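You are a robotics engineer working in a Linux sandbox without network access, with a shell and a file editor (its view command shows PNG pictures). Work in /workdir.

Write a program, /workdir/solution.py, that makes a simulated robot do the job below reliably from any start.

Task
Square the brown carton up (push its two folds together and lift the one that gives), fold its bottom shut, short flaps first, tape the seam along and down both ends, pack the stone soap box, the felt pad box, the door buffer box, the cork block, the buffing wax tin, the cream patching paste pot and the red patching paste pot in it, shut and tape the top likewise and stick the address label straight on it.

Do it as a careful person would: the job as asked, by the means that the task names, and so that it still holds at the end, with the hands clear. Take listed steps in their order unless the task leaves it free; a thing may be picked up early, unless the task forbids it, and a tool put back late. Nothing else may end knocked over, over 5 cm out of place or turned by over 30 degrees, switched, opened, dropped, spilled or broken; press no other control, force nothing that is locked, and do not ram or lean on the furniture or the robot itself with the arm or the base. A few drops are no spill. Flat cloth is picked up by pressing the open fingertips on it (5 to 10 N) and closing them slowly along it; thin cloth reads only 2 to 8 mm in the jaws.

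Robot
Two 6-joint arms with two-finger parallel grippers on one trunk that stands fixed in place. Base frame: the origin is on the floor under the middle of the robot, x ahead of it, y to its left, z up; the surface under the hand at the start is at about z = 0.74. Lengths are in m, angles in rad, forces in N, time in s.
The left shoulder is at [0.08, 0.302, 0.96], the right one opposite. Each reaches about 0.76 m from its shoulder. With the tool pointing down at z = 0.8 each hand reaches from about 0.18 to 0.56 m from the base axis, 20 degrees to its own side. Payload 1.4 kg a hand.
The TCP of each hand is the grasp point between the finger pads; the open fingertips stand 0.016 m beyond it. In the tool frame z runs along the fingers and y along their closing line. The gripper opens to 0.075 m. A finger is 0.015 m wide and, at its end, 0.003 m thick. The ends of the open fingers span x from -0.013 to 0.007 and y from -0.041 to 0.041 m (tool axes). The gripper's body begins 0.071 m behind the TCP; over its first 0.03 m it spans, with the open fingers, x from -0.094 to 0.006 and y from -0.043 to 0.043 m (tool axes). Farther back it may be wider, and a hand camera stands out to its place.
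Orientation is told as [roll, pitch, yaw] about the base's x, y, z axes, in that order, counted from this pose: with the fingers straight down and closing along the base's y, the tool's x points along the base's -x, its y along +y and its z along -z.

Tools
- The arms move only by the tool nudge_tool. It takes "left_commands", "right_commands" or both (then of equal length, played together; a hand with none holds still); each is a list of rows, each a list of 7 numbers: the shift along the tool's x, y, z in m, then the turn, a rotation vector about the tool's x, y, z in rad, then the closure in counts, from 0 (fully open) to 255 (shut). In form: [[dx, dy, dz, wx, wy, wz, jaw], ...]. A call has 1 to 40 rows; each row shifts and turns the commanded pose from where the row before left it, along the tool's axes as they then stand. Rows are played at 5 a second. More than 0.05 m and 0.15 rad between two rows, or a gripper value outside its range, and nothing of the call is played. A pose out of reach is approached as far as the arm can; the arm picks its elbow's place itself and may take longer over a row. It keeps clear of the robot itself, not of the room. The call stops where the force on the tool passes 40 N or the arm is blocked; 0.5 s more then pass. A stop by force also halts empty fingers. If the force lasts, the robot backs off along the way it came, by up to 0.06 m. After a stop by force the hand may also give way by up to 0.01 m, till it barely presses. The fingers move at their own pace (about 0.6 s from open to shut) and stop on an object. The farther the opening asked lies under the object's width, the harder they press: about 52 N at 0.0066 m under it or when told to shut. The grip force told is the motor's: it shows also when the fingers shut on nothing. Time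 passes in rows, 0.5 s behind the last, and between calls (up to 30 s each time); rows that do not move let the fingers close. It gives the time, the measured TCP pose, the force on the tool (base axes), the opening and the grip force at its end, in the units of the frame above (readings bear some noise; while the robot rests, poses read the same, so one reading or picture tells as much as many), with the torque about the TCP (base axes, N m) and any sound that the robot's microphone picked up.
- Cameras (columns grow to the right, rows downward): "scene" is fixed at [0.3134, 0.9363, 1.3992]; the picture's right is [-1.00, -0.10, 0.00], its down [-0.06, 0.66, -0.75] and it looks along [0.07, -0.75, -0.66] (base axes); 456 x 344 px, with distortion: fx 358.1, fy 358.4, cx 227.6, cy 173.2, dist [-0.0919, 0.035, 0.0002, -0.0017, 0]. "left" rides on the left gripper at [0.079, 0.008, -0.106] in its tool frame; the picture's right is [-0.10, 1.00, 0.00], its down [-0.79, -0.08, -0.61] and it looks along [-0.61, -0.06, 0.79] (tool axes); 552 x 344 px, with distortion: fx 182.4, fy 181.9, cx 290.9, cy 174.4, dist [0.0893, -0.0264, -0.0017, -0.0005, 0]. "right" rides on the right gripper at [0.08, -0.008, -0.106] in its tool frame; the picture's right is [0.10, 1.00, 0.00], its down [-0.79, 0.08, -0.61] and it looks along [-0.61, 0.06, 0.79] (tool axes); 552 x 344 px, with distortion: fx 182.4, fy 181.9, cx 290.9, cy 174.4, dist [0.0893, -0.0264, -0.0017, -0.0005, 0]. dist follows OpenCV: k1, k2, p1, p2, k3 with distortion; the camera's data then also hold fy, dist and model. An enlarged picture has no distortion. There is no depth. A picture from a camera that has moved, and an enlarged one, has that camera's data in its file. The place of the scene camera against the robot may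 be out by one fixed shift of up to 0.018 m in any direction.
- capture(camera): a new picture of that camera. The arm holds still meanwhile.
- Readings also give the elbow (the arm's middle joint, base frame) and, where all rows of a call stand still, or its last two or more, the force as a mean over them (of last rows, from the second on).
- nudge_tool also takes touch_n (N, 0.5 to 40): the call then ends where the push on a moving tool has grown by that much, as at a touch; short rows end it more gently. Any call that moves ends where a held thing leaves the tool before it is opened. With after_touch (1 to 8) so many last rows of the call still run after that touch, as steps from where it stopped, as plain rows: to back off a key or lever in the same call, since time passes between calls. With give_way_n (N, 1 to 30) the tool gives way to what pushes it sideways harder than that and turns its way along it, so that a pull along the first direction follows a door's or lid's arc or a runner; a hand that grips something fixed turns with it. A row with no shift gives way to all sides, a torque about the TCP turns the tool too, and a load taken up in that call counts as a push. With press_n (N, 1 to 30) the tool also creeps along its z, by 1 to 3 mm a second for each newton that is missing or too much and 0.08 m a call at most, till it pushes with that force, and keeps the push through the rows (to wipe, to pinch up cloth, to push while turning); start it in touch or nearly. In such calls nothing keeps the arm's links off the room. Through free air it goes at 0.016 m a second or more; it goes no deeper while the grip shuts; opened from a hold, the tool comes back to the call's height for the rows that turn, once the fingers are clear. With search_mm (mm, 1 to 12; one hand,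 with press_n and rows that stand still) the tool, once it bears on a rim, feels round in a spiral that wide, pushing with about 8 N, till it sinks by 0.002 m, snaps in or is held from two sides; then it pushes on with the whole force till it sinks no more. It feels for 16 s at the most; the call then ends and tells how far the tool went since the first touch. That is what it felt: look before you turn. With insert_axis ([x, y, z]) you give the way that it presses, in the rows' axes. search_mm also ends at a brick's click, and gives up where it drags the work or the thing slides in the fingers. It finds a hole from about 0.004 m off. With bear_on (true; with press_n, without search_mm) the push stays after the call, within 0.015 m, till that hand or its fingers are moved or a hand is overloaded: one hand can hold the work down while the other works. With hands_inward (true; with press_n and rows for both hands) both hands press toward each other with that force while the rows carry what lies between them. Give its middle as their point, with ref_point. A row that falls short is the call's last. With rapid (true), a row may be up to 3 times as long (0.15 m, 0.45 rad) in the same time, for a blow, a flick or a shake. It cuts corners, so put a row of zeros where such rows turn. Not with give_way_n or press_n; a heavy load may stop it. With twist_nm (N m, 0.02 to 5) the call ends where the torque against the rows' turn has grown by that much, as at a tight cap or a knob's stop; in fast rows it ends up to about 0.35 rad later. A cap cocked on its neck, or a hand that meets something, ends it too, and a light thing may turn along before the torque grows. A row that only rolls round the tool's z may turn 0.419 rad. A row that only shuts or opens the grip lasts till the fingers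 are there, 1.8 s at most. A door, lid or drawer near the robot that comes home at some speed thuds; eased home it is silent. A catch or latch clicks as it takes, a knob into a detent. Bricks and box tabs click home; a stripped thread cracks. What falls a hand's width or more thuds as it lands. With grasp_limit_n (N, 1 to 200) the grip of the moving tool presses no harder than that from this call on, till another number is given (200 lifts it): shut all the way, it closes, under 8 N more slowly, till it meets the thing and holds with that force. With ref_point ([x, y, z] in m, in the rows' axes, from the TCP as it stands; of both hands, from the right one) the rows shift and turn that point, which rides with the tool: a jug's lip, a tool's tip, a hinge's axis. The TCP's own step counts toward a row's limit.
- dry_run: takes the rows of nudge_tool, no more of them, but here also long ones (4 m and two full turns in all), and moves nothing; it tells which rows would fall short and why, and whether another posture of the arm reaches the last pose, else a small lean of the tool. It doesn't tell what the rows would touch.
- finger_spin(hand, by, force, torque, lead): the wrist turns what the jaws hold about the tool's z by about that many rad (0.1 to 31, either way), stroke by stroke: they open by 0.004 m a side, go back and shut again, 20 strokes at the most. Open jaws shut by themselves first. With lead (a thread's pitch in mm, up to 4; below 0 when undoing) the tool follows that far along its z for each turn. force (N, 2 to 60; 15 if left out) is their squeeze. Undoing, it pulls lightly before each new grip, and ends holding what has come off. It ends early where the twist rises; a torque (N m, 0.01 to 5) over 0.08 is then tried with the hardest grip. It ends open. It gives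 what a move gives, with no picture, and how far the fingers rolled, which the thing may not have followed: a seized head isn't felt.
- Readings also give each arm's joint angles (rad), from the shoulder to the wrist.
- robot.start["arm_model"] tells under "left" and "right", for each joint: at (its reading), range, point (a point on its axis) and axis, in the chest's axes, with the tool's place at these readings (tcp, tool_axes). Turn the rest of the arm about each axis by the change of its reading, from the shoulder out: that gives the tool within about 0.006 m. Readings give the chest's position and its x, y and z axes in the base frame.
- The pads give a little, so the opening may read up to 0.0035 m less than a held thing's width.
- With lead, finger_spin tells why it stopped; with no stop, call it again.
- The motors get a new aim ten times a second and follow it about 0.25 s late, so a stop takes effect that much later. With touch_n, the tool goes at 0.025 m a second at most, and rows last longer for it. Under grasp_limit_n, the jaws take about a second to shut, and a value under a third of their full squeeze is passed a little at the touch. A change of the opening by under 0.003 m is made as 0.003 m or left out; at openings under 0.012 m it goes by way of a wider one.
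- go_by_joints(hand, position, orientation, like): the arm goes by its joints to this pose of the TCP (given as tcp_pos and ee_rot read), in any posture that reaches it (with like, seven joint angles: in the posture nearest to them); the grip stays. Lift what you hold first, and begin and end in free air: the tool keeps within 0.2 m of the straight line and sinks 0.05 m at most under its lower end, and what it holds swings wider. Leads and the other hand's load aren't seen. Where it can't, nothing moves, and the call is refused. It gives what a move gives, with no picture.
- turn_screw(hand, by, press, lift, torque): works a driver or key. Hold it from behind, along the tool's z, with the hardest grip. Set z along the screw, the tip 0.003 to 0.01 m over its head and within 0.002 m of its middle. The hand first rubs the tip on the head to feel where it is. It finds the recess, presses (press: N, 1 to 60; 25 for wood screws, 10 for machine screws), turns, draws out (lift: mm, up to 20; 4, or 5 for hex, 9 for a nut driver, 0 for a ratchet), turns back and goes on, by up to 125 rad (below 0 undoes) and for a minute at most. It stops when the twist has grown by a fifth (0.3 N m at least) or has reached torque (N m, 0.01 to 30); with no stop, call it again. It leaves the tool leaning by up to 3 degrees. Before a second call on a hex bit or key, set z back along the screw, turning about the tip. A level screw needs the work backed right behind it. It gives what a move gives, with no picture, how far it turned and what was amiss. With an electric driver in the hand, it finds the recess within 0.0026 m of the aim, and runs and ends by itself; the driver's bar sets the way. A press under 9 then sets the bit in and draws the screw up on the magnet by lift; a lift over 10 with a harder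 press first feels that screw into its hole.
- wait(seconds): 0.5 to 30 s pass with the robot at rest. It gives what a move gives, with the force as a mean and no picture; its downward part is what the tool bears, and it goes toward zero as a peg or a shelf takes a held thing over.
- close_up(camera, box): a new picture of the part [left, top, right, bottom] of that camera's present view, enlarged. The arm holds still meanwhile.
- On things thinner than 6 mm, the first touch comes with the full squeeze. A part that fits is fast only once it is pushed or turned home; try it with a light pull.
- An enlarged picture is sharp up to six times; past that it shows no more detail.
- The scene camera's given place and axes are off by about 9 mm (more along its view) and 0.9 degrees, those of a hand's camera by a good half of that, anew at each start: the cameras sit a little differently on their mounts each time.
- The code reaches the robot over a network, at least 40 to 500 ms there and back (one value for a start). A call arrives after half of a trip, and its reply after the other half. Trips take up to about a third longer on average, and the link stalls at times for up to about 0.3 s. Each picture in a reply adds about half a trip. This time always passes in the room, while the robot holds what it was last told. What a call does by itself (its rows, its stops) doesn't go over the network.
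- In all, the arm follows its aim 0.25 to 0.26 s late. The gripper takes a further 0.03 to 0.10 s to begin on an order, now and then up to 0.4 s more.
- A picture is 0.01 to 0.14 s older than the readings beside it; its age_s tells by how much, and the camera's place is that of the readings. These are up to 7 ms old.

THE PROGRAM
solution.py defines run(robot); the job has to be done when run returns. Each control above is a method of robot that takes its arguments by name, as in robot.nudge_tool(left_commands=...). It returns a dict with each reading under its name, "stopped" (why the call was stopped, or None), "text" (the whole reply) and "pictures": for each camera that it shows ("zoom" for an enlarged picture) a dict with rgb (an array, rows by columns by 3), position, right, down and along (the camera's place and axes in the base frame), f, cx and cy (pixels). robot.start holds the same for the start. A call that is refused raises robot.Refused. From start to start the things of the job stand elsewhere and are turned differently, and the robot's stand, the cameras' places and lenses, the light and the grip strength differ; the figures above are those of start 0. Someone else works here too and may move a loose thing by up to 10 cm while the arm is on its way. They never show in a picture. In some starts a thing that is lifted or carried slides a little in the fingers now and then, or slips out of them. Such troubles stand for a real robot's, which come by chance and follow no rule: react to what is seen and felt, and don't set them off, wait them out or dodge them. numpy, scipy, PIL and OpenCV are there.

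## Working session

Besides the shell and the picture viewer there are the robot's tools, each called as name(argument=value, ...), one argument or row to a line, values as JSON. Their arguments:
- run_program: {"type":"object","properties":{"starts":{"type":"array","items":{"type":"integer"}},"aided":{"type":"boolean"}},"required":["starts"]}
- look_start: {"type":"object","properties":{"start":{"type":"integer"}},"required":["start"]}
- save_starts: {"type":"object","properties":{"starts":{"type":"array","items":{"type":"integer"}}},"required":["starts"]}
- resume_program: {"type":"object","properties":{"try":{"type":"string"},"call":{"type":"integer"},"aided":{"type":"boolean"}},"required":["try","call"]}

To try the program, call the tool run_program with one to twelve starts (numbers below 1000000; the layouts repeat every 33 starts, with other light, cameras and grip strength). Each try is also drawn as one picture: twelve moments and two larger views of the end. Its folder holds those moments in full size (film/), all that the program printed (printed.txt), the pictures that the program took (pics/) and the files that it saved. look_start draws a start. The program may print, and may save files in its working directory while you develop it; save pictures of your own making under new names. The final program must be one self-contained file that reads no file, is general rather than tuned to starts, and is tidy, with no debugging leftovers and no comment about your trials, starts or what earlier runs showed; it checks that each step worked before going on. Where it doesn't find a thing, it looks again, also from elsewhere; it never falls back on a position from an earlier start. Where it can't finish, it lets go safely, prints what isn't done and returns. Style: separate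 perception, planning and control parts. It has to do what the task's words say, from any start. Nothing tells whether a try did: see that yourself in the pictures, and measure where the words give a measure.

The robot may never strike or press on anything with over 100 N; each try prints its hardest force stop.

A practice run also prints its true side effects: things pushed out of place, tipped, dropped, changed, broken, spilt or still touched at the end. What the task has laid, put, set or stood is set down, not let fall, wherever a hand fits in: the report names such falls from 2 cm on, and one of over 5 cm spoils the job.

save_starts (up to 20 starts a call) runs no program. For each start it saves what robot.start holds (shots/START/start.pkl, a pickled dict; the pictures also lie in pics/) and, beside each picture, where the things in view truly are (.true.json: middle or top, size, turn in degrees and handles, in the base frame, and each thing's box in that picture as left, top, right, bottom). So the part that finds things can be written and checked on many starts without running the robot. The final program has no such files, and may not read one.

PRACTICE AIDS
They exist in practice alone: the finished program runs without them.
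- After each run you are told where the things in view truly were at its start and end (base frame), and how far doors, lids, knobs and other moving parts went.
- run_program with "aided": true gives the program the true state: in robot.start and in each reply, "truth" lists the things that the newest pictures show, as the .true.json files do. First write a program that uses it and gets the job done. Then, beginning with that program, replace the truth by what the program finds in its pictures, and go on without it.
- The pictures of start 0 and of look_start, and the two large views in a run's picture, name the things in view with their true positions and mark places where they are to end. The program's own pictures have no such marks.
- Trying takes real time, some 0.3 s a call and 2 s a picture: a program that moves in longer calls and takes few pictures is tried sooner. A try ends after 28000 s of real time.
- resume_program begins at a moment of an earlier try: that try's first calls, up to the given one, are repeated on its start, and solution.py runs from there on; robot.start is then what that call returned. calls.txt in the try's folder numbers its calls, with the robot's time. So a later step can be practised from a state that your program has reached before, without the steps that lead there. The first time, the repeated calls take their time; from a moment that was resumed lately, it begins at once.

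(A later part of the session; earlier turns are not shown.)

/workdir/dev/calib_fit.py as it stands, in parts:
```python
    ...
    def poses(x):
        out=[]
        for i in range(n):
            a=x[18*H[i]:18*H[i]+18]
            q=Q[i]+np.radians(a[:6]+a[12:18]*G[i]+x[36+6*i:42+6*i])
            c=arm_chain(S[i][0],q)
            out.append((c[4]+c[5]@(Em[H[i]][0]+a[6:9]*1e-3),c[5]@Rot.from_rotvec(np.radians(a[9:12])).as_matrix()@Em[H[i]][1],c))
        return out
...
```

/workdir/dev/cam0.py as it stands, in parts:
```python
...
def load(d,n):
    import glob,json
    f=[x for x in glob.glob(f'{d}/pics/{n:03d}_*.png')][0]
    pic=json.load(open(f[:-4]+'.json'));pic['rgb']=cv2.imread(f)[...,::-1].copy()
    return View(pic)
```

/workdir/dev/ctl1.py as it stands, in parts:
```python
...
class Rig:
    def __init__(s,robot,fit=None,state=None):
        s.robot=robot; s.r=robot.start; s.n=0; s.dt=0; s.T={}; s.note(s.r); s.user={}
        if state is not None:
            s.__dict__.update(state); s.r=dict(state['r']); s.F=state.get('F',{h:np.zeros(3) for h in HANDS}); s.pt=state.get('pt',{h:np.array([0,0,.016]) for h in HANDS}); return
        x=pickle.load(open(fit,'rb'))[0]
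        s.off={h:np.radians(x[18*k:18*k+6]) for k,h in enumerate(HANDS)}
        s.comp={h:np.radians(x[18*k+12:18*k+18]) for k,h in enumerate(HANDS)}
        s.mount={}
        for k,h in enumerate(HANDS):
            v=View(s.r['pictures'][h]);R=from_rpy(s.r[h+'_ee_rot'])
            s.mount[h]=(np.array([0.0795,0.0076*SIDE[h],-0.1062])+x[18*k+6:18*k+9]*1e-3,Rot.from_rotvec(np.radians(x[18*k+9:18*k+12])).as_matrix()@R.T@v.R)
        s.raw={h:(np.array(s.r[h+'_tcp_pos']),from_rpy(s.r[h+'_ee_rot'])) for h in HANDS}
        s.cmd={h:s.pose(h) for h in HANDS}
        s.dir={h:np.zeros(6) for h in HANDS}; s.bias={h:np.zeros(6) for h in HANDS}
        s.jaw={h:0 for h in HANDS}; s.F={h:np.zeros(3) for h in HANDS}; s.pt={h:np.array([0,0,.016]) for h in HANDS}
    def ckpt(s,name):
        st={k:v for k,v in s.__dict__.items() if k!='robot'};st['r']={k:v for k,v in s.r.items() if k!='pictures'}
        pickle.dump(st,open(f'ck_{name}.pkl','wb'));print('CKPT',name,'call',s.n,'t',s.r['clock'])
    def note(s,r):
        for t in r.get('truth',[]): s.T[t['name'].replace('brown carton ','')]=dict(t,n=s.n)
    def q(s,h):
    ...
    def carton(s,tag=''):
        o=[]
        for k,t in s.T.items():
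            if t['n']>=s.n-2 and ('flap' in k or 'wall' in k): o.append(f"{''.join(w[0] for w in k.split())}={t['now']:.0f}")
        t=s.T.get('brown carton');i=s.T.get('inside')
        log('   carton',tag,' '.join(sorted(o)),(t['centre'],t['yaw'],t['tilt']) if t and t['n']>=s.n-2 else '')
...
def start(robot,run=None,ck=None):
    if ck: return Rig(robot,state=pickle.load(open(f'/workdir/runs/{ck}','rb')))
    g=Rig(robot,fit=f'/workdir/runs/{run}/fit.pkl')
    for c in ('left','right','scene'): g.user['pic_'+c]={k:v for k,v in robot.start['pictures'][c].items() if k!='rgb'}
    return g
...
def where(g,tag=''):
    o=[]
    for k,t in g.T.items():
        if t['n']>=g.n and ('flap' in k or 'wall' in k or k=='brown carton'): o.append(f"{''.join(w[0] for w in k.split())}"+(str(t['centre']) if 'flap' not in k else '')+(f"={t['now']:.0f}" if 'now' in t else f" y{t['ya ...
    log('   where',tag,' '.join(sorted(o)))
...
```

```bash
mkdir -p /workdir/src; cd /workdir/src; cat > 00_head.py <<'EOF'
"""Square a flat carton up, shut and tape its bottom, pack it, shut and tape its top and label it.

The file has five parts:
  geometry    small helpers, the arm's kinematics and the sizes of the things
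  control     moving the two soft arms to true poses, and taking pictures
  perception  calibrating the arms on the bench's grain and finding the things in pictures
  planning    hand poses for each step and free places on the bench
  the job     the steps in their order, each checked before the next
"""
import itertools

import cv2
import numpy as np
from scipy.spatial.transform import Rotation

EOF
cat > 10_geometry.py <<'EOF'
# ======================================================================================================================
# Geometry
# ======================================================================================================================

X, Y, Z = np.eye(3)
ZERO = np.zeros(3)
HANDS = ('left', 'right')
SIDE = {'left': 1.0, 'right': -1.0}
BENCH = 0.74

# The arm: joint ranges, link lengths, and the TCP as seen from the wrist's centre (tool axes).
LIMITS = np.array([[-2.583, 3.019], [-1.535, 2.059], [0.035, 3.054], [-1.535, 1.535], [0.035, 3.106], [-2.059, 2.059]])
UPPER, FORE, FORE_RISE, WRIST = 0.264, float(np.hypot(0.245, 0.06)), float(np.arctan2(0.06, 0.245)), 0.074
HAND = np.array([0.044, 0.0, 0.1663])
TIP = np.array([0.0, 0.0, 0.016])
OPEN = 0.075
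DOWN = np.diag([-1.0, 1.0, -1.0])


def rad(degrees):
    return np.radians(degrees)


def sind(degrees):
    return np.sin(np.radians(degrees))


def cosd(degrees):
    return np.cos(np.radians(degrees))


def tand(degrees):
    return np.tan(np.radians(degrees))


def wrap(degrees, period=360.0):
    return (degrees + period / 2) % period - period / 2


def norm(v):
    return float(np.linalg.norm(v))


def unit(v):
    v = np.asarray(v, float)
    return v / np.linalg.norm(v)


def cross(a, b):
    return np.array([a[1] * b[2] - a[2] * b[1], a[2] * b[0] - a[0] * b[2], a[0] * b[1] - a[1] * b[0]])


def about_x(angle):
    c, s = np.cos(angle), np.sin(angle)
    return np.array([[1, 0, 0], [0, c, -s], [0, s, c]])


def about_y(angle):
    c, s = np.cos(angle), np.sin(angle)
    return np.array([[c, 0, s], [0, 1, 0], [-s, 0, c]])


def about_z(angle):
    c, s = np.cos(angle), np.sin(angle)
    return np.array([[c, -s, 0], [s, c, 0], [0, 0, 1]])


def turned(vector):
    return Rotation.from_rotvec(vector).as_matrix()


def rotvec(matrix):
    return Rotation.from_matrix(matrix).as_rotvec()


def heading(degrees):
    return np.array([cosd(degrees), sind(degrees), 0.0])


def bearing(v):
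    return float(np.degrees(np.arctan2(v[1], v[0])))


def at_height(point, z):
    return np.array([point[0], point[1], z])


def facing(yaw=0.0, pitch=0.0, roll=0.0, spin=0.0):
    """Tool axes from degrees: fingers down, then pitched along the heading yaw and rolled to its left."""
    return about_z(rad(yaw)) @ about_y(-rad(pitch)) @ about_x(rad(roll)) @ about_z(rad(spin)) @ DOWN


def pointing(along, camera_side):
    """Tool axes with the fingers along one direction and the camera as near to another as can be."""
    z = unit(along)
    x = unit(camera_side - z * (z @ camera_side))
    return np.column_stack([x, cross(z, x), z])


def with_point(point, axes, local=TIP):
    """The tool pose that puts a point of the tool (by default the fingertips' middle) on a point of the room."""
    return np.asarray(point, float) - axes @ local, axes


def shifted(pose, by):
    return pose[0] + by, pose[1]


def between(a, b, part):
    return a[0] + (b[0] - a[0]) * part, turned(rotvec(b[1] @ a[1].T) * part) @ a[1]


def shoulder_of(hand):
    return np.array([0.06, 0.3 * SIDE[hand], 0.96])


def chain(hand, q):
    """The pivots and axes of the six joints, and the tool pose."""
    s = SIDE[hand]
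    base = about_z(-s * q[0])
    shoulder = shoulder_of(hand) + base[:, 0] * 0.02
    elbow = shoulder + (base @ about_y(q[1]))[:, 2] * UPPER
    wrist = elbow + base @ about_y(q[1] + q[2] - np.pi / 2) @ [0.245, 0, 0.06]
    pitched = base @ about_y(q[1] + q[2] + q[3] - np.pi / 2)
    centre = wrist + pitched[:, 0] * WRIST
    swung = pitched @ about_z(s * (q[4] - np.pi / 2))
    axes = swung @ about_x(-s * q[5]) @ np.array([[0, 0, 1.0], [0, 1, 0], [-1, 0, 0]])
    pivots = np.array([shoulder_of(hand), shoulder, elbow, wrist, centre, centre])
    joint_axes = np.array([-s * Z, base[:, 1], base[:, 1], base[:, 1], s * pitched[:, 2], -s * swung[:, 0]])
    return pivots, joint_axes, (centre + axes @ HAND, axes)


def solve_arm(hand, pose):
    """Elbow-up joint angles for a tool pose, and their least margin to a limit (below zero: out of reach)."""
    s = SIDE[hand]
    centre = pose[0] - pose[1] @ HAND - shoulder_of(hand)
    yaw = np.arctan2(centre[1], centre[0])
    local = about_z(-yaw) @ pose[1]
    swing = np.arcsin(np.clip(local[1, 2], -1, 1))
    pitch = np.arctan2(-local[2, 2], local[0, 2])
    if pitch < -np.pi / 2:
        pitch += 2 * np.pi
    rest = (about_y(pitch) @ about_z(swing)).T @ local
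    out = np.hypot(centre[0], centre[1]) - 0.02 - WRIST * np.cos(pitch)
    up = centre[2] + WRIST * np.sin(pitch)
    slack = UPPER + FORE - np.hypot(out, up)
    span = np.clip(np.hypot(out, up), 0.03, UPPER + FORE - 1e-6)
    lift = np.arctan2(out, up) - np.arccos((UPPER ** 2 + span ** 2 - FORE ** 2) / (2 * UPPER * span))
    bend = np.pi - np.arccos((UPPER ** 2 + FORE ** 2 - span ** 2) / (2 * UPPER * FORE)) + FORE_RISE
    q = np.array([-s * yaw, lift, bend, pitch - lift - bend + np.pi / 2, np.pi / 2 + s * swing,
                  -s * np.arctan2(rest[2, 1], rest[1, 1])])
    return q, float(min(np.min(q - LIMITS[:, 0]), np.min(LIMITS[:, 1] - q), slack * 10))


def reach_margin(hand, pose):
    return solve_arm(hand, pose)[1]


def joint_torques(hand, q, loads=()):
    """The moment about each joint of the arm's own weight, and that of forces [(force, tool point)] it exerts."""
    pivots, joint_axes, (tcp, axes) = chain(hand, q)
    masses = [(1, 1.47, (pivots[1] + pivots[2]) / 2), (2, 0.98, (pivots[2] + pivots[3]) / 2),
              (3, 0.47, (pivots[3] + pivots[4]) / 2), (4, 0.4, pivots[4] + axes[:, 2] * 0.02),
              (5, 0.7, pivots[4] + axes @ [0.01, 0, 0.09])]
    weight = np.zeros(6)
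    for j in range(1, 6):
        lever = sum(mass * (middle - pivots[j]) for link, mass, middle in masses if link >= j)
        weight[j] = 9.81 * (lever[0] * joint_axes[j][1] - lever[1] * joint_axes[j][0])
    exerted = np.zeros(6)
    for force, point in loads:
        exerted += np.cross(joint_axes, tcp + axes @ point - pivots) @ force
    return weight, exerted


def hand_hull(opening=OPEN):
    """Points round the fingers, the gripper's body and the camera (tool axes)."""
    half = opening / 2
    points = []
    for s in (-1, 1):
        points += [[0, s * (half + 0.003), 0.016], [-0.04, s * (half + 0.012), -0.02], [0.006, s * (half + 0.012), -0.02],
                   [0.006, s * (half + 0.028), -0.055], [-0.089, s * (half + 0.028), -0.059],
                   [0.006, s * 0.043, -0.089], [-0.094, s * 0.043, -0.089], [-0.115, s * 0.03, -0.12],
                   [0.075, s * 0.02, -0.109], [0.101, s * 0.02, -0.115], [0.101, s * 0.02, -0.139]]
    return np.array(points)


EOF
cat > 20_control.py <<'EOF'
# ======================================================================================================================
# Control
# ======================================================================================================================

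FRICTION_LAG = rad([0.25, 0.8, 0.75, 0.6, 0.62, 0.55])      # how far each motor trails its aim
MOTOR_STIFFNESS = np.array([80, 80, 80, 10, 10, 10.0])      # N m / rad
FULL_GRIP = 200


class Trouble(Exception):
    """A step that didn't work and couldn't be put right."""


class View:
    """One picture with its camera's lens and place."""

    def __init__(self, picture, camera):
        self.camera = camera
        self.rgb = np.ascontiguousarray(picture['rgb'])
        self.position = np.array(picture['position'], float)
        u, _, v = np.linalg.svd(np.array([picture['right'], picture['down'], picture['along']], float).T)
        self.axes = u @ v
        self.lens = np.array([[picture['f'], 0, picture['cx']], [0, picture.get('fy', picture['f']), picture['cy']],
                              [0, 0, 1.0]])
        self.distortion = np.array(picture.get('dist', np.zeros(5)), float)
        self.joints = self.loads = self.opening = None

    def pixels(self, local):
        depth = np.maximum(local[..., 2], 1e-4)
        x, y = local[..., 0] / depth, local[..., 1] / depth
        r2 = np.minimum(x * x + y * y, 3.6)
        k1, k2, p1, p2, k3 = self.distortion
        gain = 1 + r2 * (k1 + r2 * (k2 + r2 * k3))
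        u = x * gain + 2 * p1 * x * y + p2 * (r2 + 2 * x * x)
        v = y * gain + p1 * (r2 + 2 * y * y) + 2 * p2 * x * y
        return np.stack([self.lens[0, 0] * u + self.lens[0, 2], self.lens[1, 1] * v + self.lens[1, 2]], -1)

    def project(self, points):
        return self.pixels((np.asarray(points, float) - self.position) @ self.axes)

    def local_rays(self, pixels):
        pixels = np.asarray(pixels, float).reshape(-1, 1, 2)
        flat = cv2.undistortPointsIter(pixels, self.lens, self.distortion, None, None, (3, 30, 1e-8)).reshape(-1, 2)
        return np.column_stack([flat, np.ones(len(flat))])

    def on_level(self, pixels, z):
        rays = self.local_rays(pixels) @ self.axes.T
        return self.position + rays * ((z - self.position[2]) / rays[:, 2])[:, None]

    def sample(self, points, image=None, smooth=cv2.INTER_LINEAR):
        """The picture (or an image of its size) at a 2-D array of points of the room; zero outside the view."""
        pixels = self.project(points).astype(np.float32)
        pixels[(points - self.position) @ self.axes[:, 2] < 0.01] = -10
        return cv2.remap(self.rgb if image is None else image, pixels[..., 0], pixels[..., 1], smooth)


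class Arm:
    """One arm: how its readings differ from the truth, and what it was last told."""

    def __init__(self, hand, start):
        self.hand = hand
        self.offset = np.zeros(6)
        self.give = rad([0.1, 0.1, 0.3, 0.2, 0.2, 0.2])
        self.play = np.zeros(6)
        self.aim = self.read_pose(start)
        camera = View(start['pictures'][hand], hand)
        self.mount = self.aim[1].T @ (camera.position - self.aim[0]), self.aim[1].T @ camera.axes
        self.goal = self.aim
        self.lag, self.trim = np.zeros(6), np.zeros(6)
        self.opening = OPEN
        self.push, self.push_point = ZERO, TIP
        self.carried = []

    def read_pose(self, reply):
        axes = Rotation.from_euler('xyz', reply[self.hand + '_ee_rot']).as_matrix() @ DOWN
        return np.array(reply[self.hand + '_tcp_pos'], float), axes

    def read_joints(self, reply):
        return (solve_arm(self.hand, self.read_pose(reply))[0] + np.delete(reply[self.hand + '_joint angles'], 2)) / 2

    def loads(self):
        return [(self.push, self.push_point)] + self.carried

    def bending(self, q, loads):
        """True joint angles less the read ones, and the torque that the loads ask of the motors."""
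        weight, exerted = joint_torques(self.hand, q, loads)
        moment = weight - exerted
        return self.offset + self.give * moment + self.play * np.tanh(moment / 0.05), exerted

    def true_pose(self, q, loads):
        return chain(self.hand, q + self.bending(q, loads)[0])[2]

    def place_camera(self, view):
        position, axes = self.true_pose(view.joints, view.loads)
        view.position, view.axes = position + axes @ self.mount[0], axes @ self.mount[1]

    def row_to(self, pose):
        """The nudge_tool row that brings the tool to a true pose, allowing for sag, friction and the loads."""
        q = solve_arm(self.hand, pose)[0]
        self.lag = np.clip(self.lag + (q - solve_arm(self.hand, self.goal)[0]) / 0.003, -1, 1)
        bending, exerted = self.bending(q, self.loads())
        aim = q - bending + self.lag * FRICTION_LAG + self.trim + exerted / MOTOR_STIFFNESS
        position, axes = chain(self.hand, np.clip(aim, LIMITS[:, 0] + 0.015, LIMITS[:, 1] - 0.015))[2]
        shift, turn = self.aim[1].T @ (position - self.aim[0]), rotvec(self.aim[1].T @ axes)
        part = min(1.0, 0.0495 / (norm(shift) + 1e-9), 0.149 / (norm(turn) + 1e-9))
        shift, turn = shift * part, turn * part
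        self.aim = self.aim[0] + self.aim[1] @ shift, self.aim[1] @ turned(turn)
        self.goal = pose
        return [*map(float, shift), *map(float, turn), int(np.clip(round(255 * (1 - self.opening / OPEN)), 0, 255))]


class Path:
    """A way for one hand, row by row; each row is (pose, opening, push)."""

    def __init__(self, arm):
        self.hand = arm.hand
        self.pose, self.opening, self.push = arm.goal, arm.opening, arm.push
        self.rows = []

    def through(self, poses, opening=None, push=None):
        """Rows at these poses, over which the push changes evenly; a new opening is asked for at once."""
        first = self.push
        self.opening = self.opening if opening is None else opening
        self.push = first if push is None else np.asarray(push, float)
        for i, pose in enumerate(poses):
            self.rows.append((pose, self.opening, first + (self.push - first) * (i + 1) / len(poses)))
        self.pose = poses[-1]
        return self

    def line(self, pose, step=0.03, turn=0.11, rows=1, **changes):
        pose = np.asarray(pose[0], float), pose[1]
        rows = max(rows, int(np.ceil(norm(pose[0] - self.pose[0]) / step)),
                   int(np.ceil(norm(rotvec(pose[1] @ self.pose[1].T)) / turn)))
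        return self.through([between(self.pose, pose, (i + 1) / rows) for i in range(rows)], **changes)

    def by(self, shift, **options):
        return self.line(shifted(self.pose, shift), **options)

    def hold(self, rows=1, **changes):
        return self.through([self.pose] * rows, **changes)

    def swing(self, pose, step=0.04, turn=0.135, **changes):
        """Through free air: the TCP goes straight while the wrist turns the way that its joints allow."""
        pose = np.asarray(pose[0], float), pose[1]
        first, last = solve_arm(self.hand, self.pose)[0], solve_arm(self.hand, pose)[0]

        def at(part):
            by_joints = chain(self.hand, first + (last - first) * part)[2]
            straight = self.pose[0] + (pose[0] - self.pose[0]) * part
            for blend in (1.0, 0.66, 0.33):
                found = by_joints[0] + (straight - by_joints[0]) * blend, by_joints[1]
                if reach_margin(self.hand, found) > 0.04:
                    return found
            return by_joints

        marks = [self.pose] + [at(part) for part in np.linspace(0, 1, 25)[1:-1]] + [pose]
        cost = np.cumsum([0] + [max(norm(b[0] - a[0]) / step, norm(rotvec(b[1] @ a[1].T)) / turn, 1e-6)
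                                for a, b in zip(marks, marks[1:])])
        rows = int(np.ceil(cost[-1]))
        places = np.interp(np.arange(1, rows + 1) / rows * cost[-1], cost, np.arange(len(marks)))
        lower = np.minimum(places.astype(int), len(marks) - 2)
        return self.through([between(marks[i], marks[i + 1], place - i) for i, place in zip(lower, places)], **changes)


class Rig:
    """The robot, spoken to in true poses."""

    def __init__(self, robot):
        self.robot = robot
        self.reply = robot.start
        self.arms = {hand: Arm(hand, robot.start) for hand in HANDS}
        self.lenses = {camera: View(picture, camera) for camera, picture in robot.start['pictures'].items()}
        self.stop = None

    def call(self, tool, **arguments):
        reply = getattr(self.robot, tool)(**arguments)
        if 'left_tcp_pos' in reply:
            self.reply = reply
        return reply

    def pose(self, hand):
        arm = self.arms[hand]
        return arm.true_pose(arm.read_joints(self.reply), arm.loads())

    def miss(self, hand):
        """Where the fingertips are, less where they are meant to be."""
        now, goal = self.pose(hand), self.arms[hand].goal
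        return now[0] + now[1] @ TIP - goal[0] - goal[1] @ TIP

    def width(self, hand):
        return self.reply[hand + '_gripper_width']

    def path(self, hand):
        return Path(self.arms[hand])

    def play(self, *paths, **options):
        """Play the paths together. Returns False where they were cut short, with the reason in self.stop."""
        self.stop = None
        length = max(len(path.rows) for path in paths) + 1
        calls = int(np.ceil(length / 40))
        for rows in np.array_split(np.arange(length), calls):
            commands = {}
            for path in paths:
                arm = self.arms[path.hand]
                commands[path.hand + '_commands'] = out = []
                for i in rows:
                    pose, arm.opening, arm.push = path.rows[min(i, len(path.rows) - 1)]
                    out.append(arm.row_to(pose))
            reply = self.call('nudge_tool', **commands, **options)
            short = [text for key, text in reply.items() if 'out of reach' in key]
            if reply['stopped'] or short:
                self.stop = reply['stopped'] or 'out of reach: ' + str(short[0])
                for path in paths:
                    self.start_afresh(path.hand)
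                return False
        return True

    def start_afresh(self, hand):
        """After a call that was cut short, the robot's aim is where the hand stands."""
        arm = self.arms[hand]
        arm.aim, arm.push = arm.read_pose(self.reply), ZERO
        arm.lag, arm.trim = np.zeros(6), np.zeros(6)
        arm.goal = self.pose(hand)

    def settle(self, *hands, tolerance=0.002, tries=2):
        """In free air: correct what is left between the pose asked for and the pose read."""
        for _ in range(tries):
            off = [hand for hand in hands if norm(self.miss(hand)) > tolerance]
            if not off:
                return
            for hand in off:
                arm = self.arms[hand]
                error = solve_arm(hand, arm.goal)[0] - solve_arm(hand, self.pose(hand))[0]
                large = np.abs(error) > 0.002
                arm.trim = arm.trim + np.where(large & (np.sign(error) * arm.lag > 0.9), 0.8 * error, 0)
                arm.lag = np.where(large, np.sign(error), arm.lag)
            self.play(*[self.path(hand).hold() for hand in off])

    def wait(self, seconds):
        self.call('wait', seconds=seconds)

    def look(self, camera, box=None):
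        """A new picture, or an enlarged part [left, top, right, bottom] of the camera's view."""
        if box is None:
            view = View(self.call('capture', camera=camera)['pictures'][camera], camera)
        else:
            view = View(self.call('close_up', camera=camera, box=[int(v) for v in box])['pictures']['zoom'], camera)
        if camera in HANDS:
            arm = self.arms[camera]
            view.joints, view.loads, view.opening = arm.read_joints(self.reply), arm.loads(), self.width(camera)
            arm.place_camera(view)
        return view


EOF
cat > ../dev/build.py <<'EOF'
import glob,sys
src=''.join(open(f).read() for f in sorted(glob.glob('/workdir/src/*.py')))
open('/workdir/dev/job.py','w').write(src.rstrip()+'\n')
if 'final' in sys.argv: open('/workdir/solution.py','w').write(src.rstrip()+'\n')
EOF
cat > ../dev/dbg.py <<'EOF'
import time,pickle,os,sys,json,traceback
import job
from job import *
np.set_printoptions(precision=4,suppress=True,linewidth=200)
_log=[None]
def log(*a):
    if _log[0] is None: _log[0]=open('log.txt','a')
    print(*a,file=_log[0],flush=True)
class D: n=0;T={};all=[];tag='';keep=True;verbose=False
_call=Rig.call;_look=Rig.look;_play=Rig.play
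def note(r):
    for t in r.get('truth',[]):
        D.T[t['name'].replace('brown carton ','')]=dict(t,n=D.n)
    if 'truth' in r: D.all=r['truth']
def call(s,tool,**k):
    r=_call(s,tool,**k);D.n+=1;note(r);return r
def look(s,camera,box=None):
    v=_look(s,camera,box)
    if D.keep:
        os.makedirs('v',exist_ok=True);nm=f"v/{D.n:03d}_{camera[0]}{'z' if box is not None else ''}_{sys._getframe(1).f_code.co_name[:12]}"
        cv2.imwrite(nm+'.png',v.rgb[...,::-1]);pickle.dump((v,D.all),open(nm+'.pkl','wb'));v.name=nm
    return v
def play(s,*paths,**k):
    for p in paths:
        m=min(reach_margin(p.hand,r[0]) for r in p.rows)
        if m<0: log('  !! margin',p.hand,round(m,2),[np.degrees(solve_arm(p.hand,r[0])[0]).round() for r in p.rows if reach_margin(p.hand,r[0])==m][0])
    ok=_play(s,*paths,**k)
    fr=sys._getframe(1)
    if not ok: log(f'  STOP #{D.n} {fr.f_code.co_name}:{fr.f_lineno}',s.stop[:150])
    if D.verbose: show(s,f'{fr.f_code.co_name}:{fr.f_lineno}',[p.hand for p in paths],True)
    return ok
Rig.call=call;Rig.look=look;Rig.play=play
def state():
    o=[]
    for k,t in D.T.items():
        if t['n']>=D.n and 'now' in t and (abs(t['now'])>2.5 or 'wall' in k): o.append(f"{''.join(w[0] for w in k.split())}={t['now']:.0f}")
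    t=D.T.get('brown carton')
    if t and t['n']>=D.n: o.append(f"|{t['centre']} y{t['yaw']:.0f} t{t['tilt']}")
    return ' '.join(sorted(o))
def show(g,tag='',hands=HANDS,st=True):
    o=f"#{D.n} t={g.reply['clock']:.0f} {tag}"
    for h in hands:
        p,R=g.pose(h)
        o+=f" {h[0].upper()}{p.round(3).tolist()} e{(g.miss(h)*1000).round().astype(int).tolist()} F{np.round(g.reply[h+'_wrist_force']).astype(int).tolist()} w{g.width(h)*1000:.0f}"
    log((o+(' '+state() if st else '')).replace(', ',','))
def ckpt(obj,name):
    g=obj if isinstance(obj,Rig) else obj.rig
    rb,rp=g.robot,g.reply;g.robot=None;g.reply={k:v for k,v in rp.items() if k!='pictures'}
    pickle.dump((obj,D.n,D.T,D.all),open(f'ck_{name}.pkl','wb'));g.robot,g.reply=rb,rp
    log('CKPT',name,'call',D.n,'t',rp['clock'])
def restore(robot,path):
    obj,D.n,D.T,D.all=pickle.load(open('/workdir/runs/'+path,'rb'))
    (obj if isinstance(obj,Rig) else obj.rig).robot=robot
    return obj
EOF
cd ../dev; python3 build.py; cat > gen_cal.py <<'EOF'
from dbg import *
rng=np.random.default_rng(3)
def pts(h,P):
    piv=chain(h,solve_arm(h,P)[0])[0]
    return np.vstack([P[0]+hand_hull()@P[1].T,piv[2:5],(piv[2]+piv[3])/2])
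def ok(h,P,m=0.15):
    p=pts(h,P)
    if reach_margin(h,P)<m or p[:,2].min()<0.85 or p[:,0].max()>0.575: return False
    q=p[:22]
    if (q[:,0]<0.2).any(): return False
    return True
def cand(h,mid):
    s=SIDE[h]
    while True:
        p=np.array([rng.uniform(.28,.55),s*(rng.uniform(-0.12,0.15) if mid else rng.uniform(.25,.52)),rng.uniform(.86,1.03)])
        yaw=bearing(p-shoulder_of(h))
        R=facing(yaw,rng.uniform(-15,60),rng.uniform(-45,45),rng.uniform(-110,110))
        if R[2,2]<-0.55 and ok(h,(p,R)):
            cam=p+R@[0.08,0,-0.106];d=R@unit([-0.2,0,1]);t=cam+d*(0.74-cam[2])/d[2]
            if 0.38<t[0]<0.68 and abs(t[1])<0.55: return p,R
class A: pass
def mk(h,P):
    a=A();a.hand=h;a.goal=P;a.opening=OPEN;a.push=ZERO;return Path(a)
cur={'left':(np.array([.36,.33,.98]),facing(0,20)),'right':(np.array([.36,-.33,.98]),facing(0,20))};out=[dict(cur)]
for i in range(27):
    for k in range(2000):
        nx={h:cand(h,(i//3)%3==j) for j,h in enumerate(HANDS)}
        ps={h:mk(h,cur[h]).swing(nx[h]) for h in HANDS};n=max(len(p.rows) for p in ps.values())
        if n>22: continue
        good=all(ok(h,r[0],0.03) for h in HANDS for r in ps[h].rows)
        if good and min(np.linalg.norm(pts('left',ps['left'].rows[min(j,len(ps['left'].rows)-1)][0])[:,None]-pts('right',ps['right'].rows[min(j,len(ps['right'].rows)-1)][0])[None],axis=2).min() for j in range(n))>0.14: break
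    cur=nx;out.append(dict(cur));print(i,k,n,end='; ')
pickle.dump(out,open('calposes.pkl','wb'))
EOF
time python3 gen_cal.py; cat > ../solution.py <<'EOF'
import sys; sys.path.insert(0,'/workdir/dev')
from dbg import *
def run(robot):
    g=Rig(robot);note(robot.start);D.keep=False;shots=[];tips={}
    for i,P in enumerate(pickle.load(open('/workdir/dev/calposes.pkl','rb'))):
        g.play(*[g.path(h).swing(P[h]).hold(1) for h in HANDS]);show(g,str(i),st=False)
        for h in HANDS:
            v=g.look(h);v.lag=g.arms[h].lag.copy();v.truth=D.all;v.aim=g.arms[h].aim;shots.append(v)
        if i==0:
            for h in HANDS: tips[h]=[g.look(h,[200,110,380,222])]
            g.play(*[g.path(h).hold(3,opening=0) for h in HANDS])
            for h in HANDS: tips[h].append(g.look(h,[200,110,380,222]))
            g.play(*[g.path(h).hold(3,opening=OPEN) for h in HANDS])
    g.robot=None
    pickle.dump((g,shots,tips,robot.start),open('shots.pkl','wb'))
EOF
```

```text
0 0 14; 1 0 10; 2 1 12; 3 1 15; 4 0 10; 5 1 5; 6 0 15; 7 3 18; 8 1 14; 9 0 10; 10 0 15; 11 0 11; 12 1 18; 13 0 7; 14 0 12; 15 0 13; 16 0 19; 17 0 22; 18 0 13; 19 0 15; 20 0 21; 21 0 15; 22 2 21; 23 0 20; 24 3 13; 25 0 18; 26 0 13; real	0m0.979s
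user	0m1.039s
sys	0m0.052s
```

```bash
cd /workdir; ls; ls dev src runs | head -120; cat solution.py | tail -80
```

```text
dev
pics
runs
shots
solution.py
src
start0
tmp
dev:
__pycache__
build.py
calib_fit.py
calib_study.py
calposes.pkl
cam0.py
ctl0.py
ctl1.py
dbg.py
gen_cal.py
job.py
kin.py
kp_fit.py
layouts.py
lg.sh
mos.py
search_gun.py
servo_fit.py
t1.py
t2.py
t3.py
t4.py
t5.py
t6.py
t7.py

runs:
003_start8
004_start0
005_start0
005_start17
005_start9
006_start9
007_start9
008_start9
009_start9
010_start9
011_start9
012_start9
013_start9
014_start9
015_start9
016_start9
017_start9
018_start9
019_start9
020_start9
021_start9
022_start9
023_start9
024_start9
025_start9
026_start9
027_start9
028_start9
029_start9
030_start9
031_start9

src:
00_head.py
10_geometry.py
20_control.py
import sys; sys.path.insert(0,'/workdir/dev')
from dbg import *
def run(robot):
    g=Rig(robot);note(robot.start);D.keep=False;shots=[];tips={}
    for i,P in enumerate(pickle.load(open('/workdir/dev/calposes.pkl','rb'))):
        g.play(*[g.path(h).swing(P[h]).hold(1) for h in HANDS]);show(g,str(i),st=False)
        for h in HANDS:
            v=g.look(h);v.lag=g.arms[h].lag.copy();v.truth=D.all;v.aim=g.arms[h].aim;shots.append(v)
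        if i==0:
            for h in HANDS: tips[h]=[g.look(h,[200,110,380,222])]
            g.play(*[g.path(h).hold(3,opening=0) for h in HANDS])
            for h in HANDS: tips[h].append(g.look(h,[200,110,380,222]))
            g.play(*[g.path(h).hold(3,opening=OPEN) for h in HANDS])
    g.robot=None
    pickle.dump((g,shots,tips,robot.start),open('shots.pkl','wb'))
```

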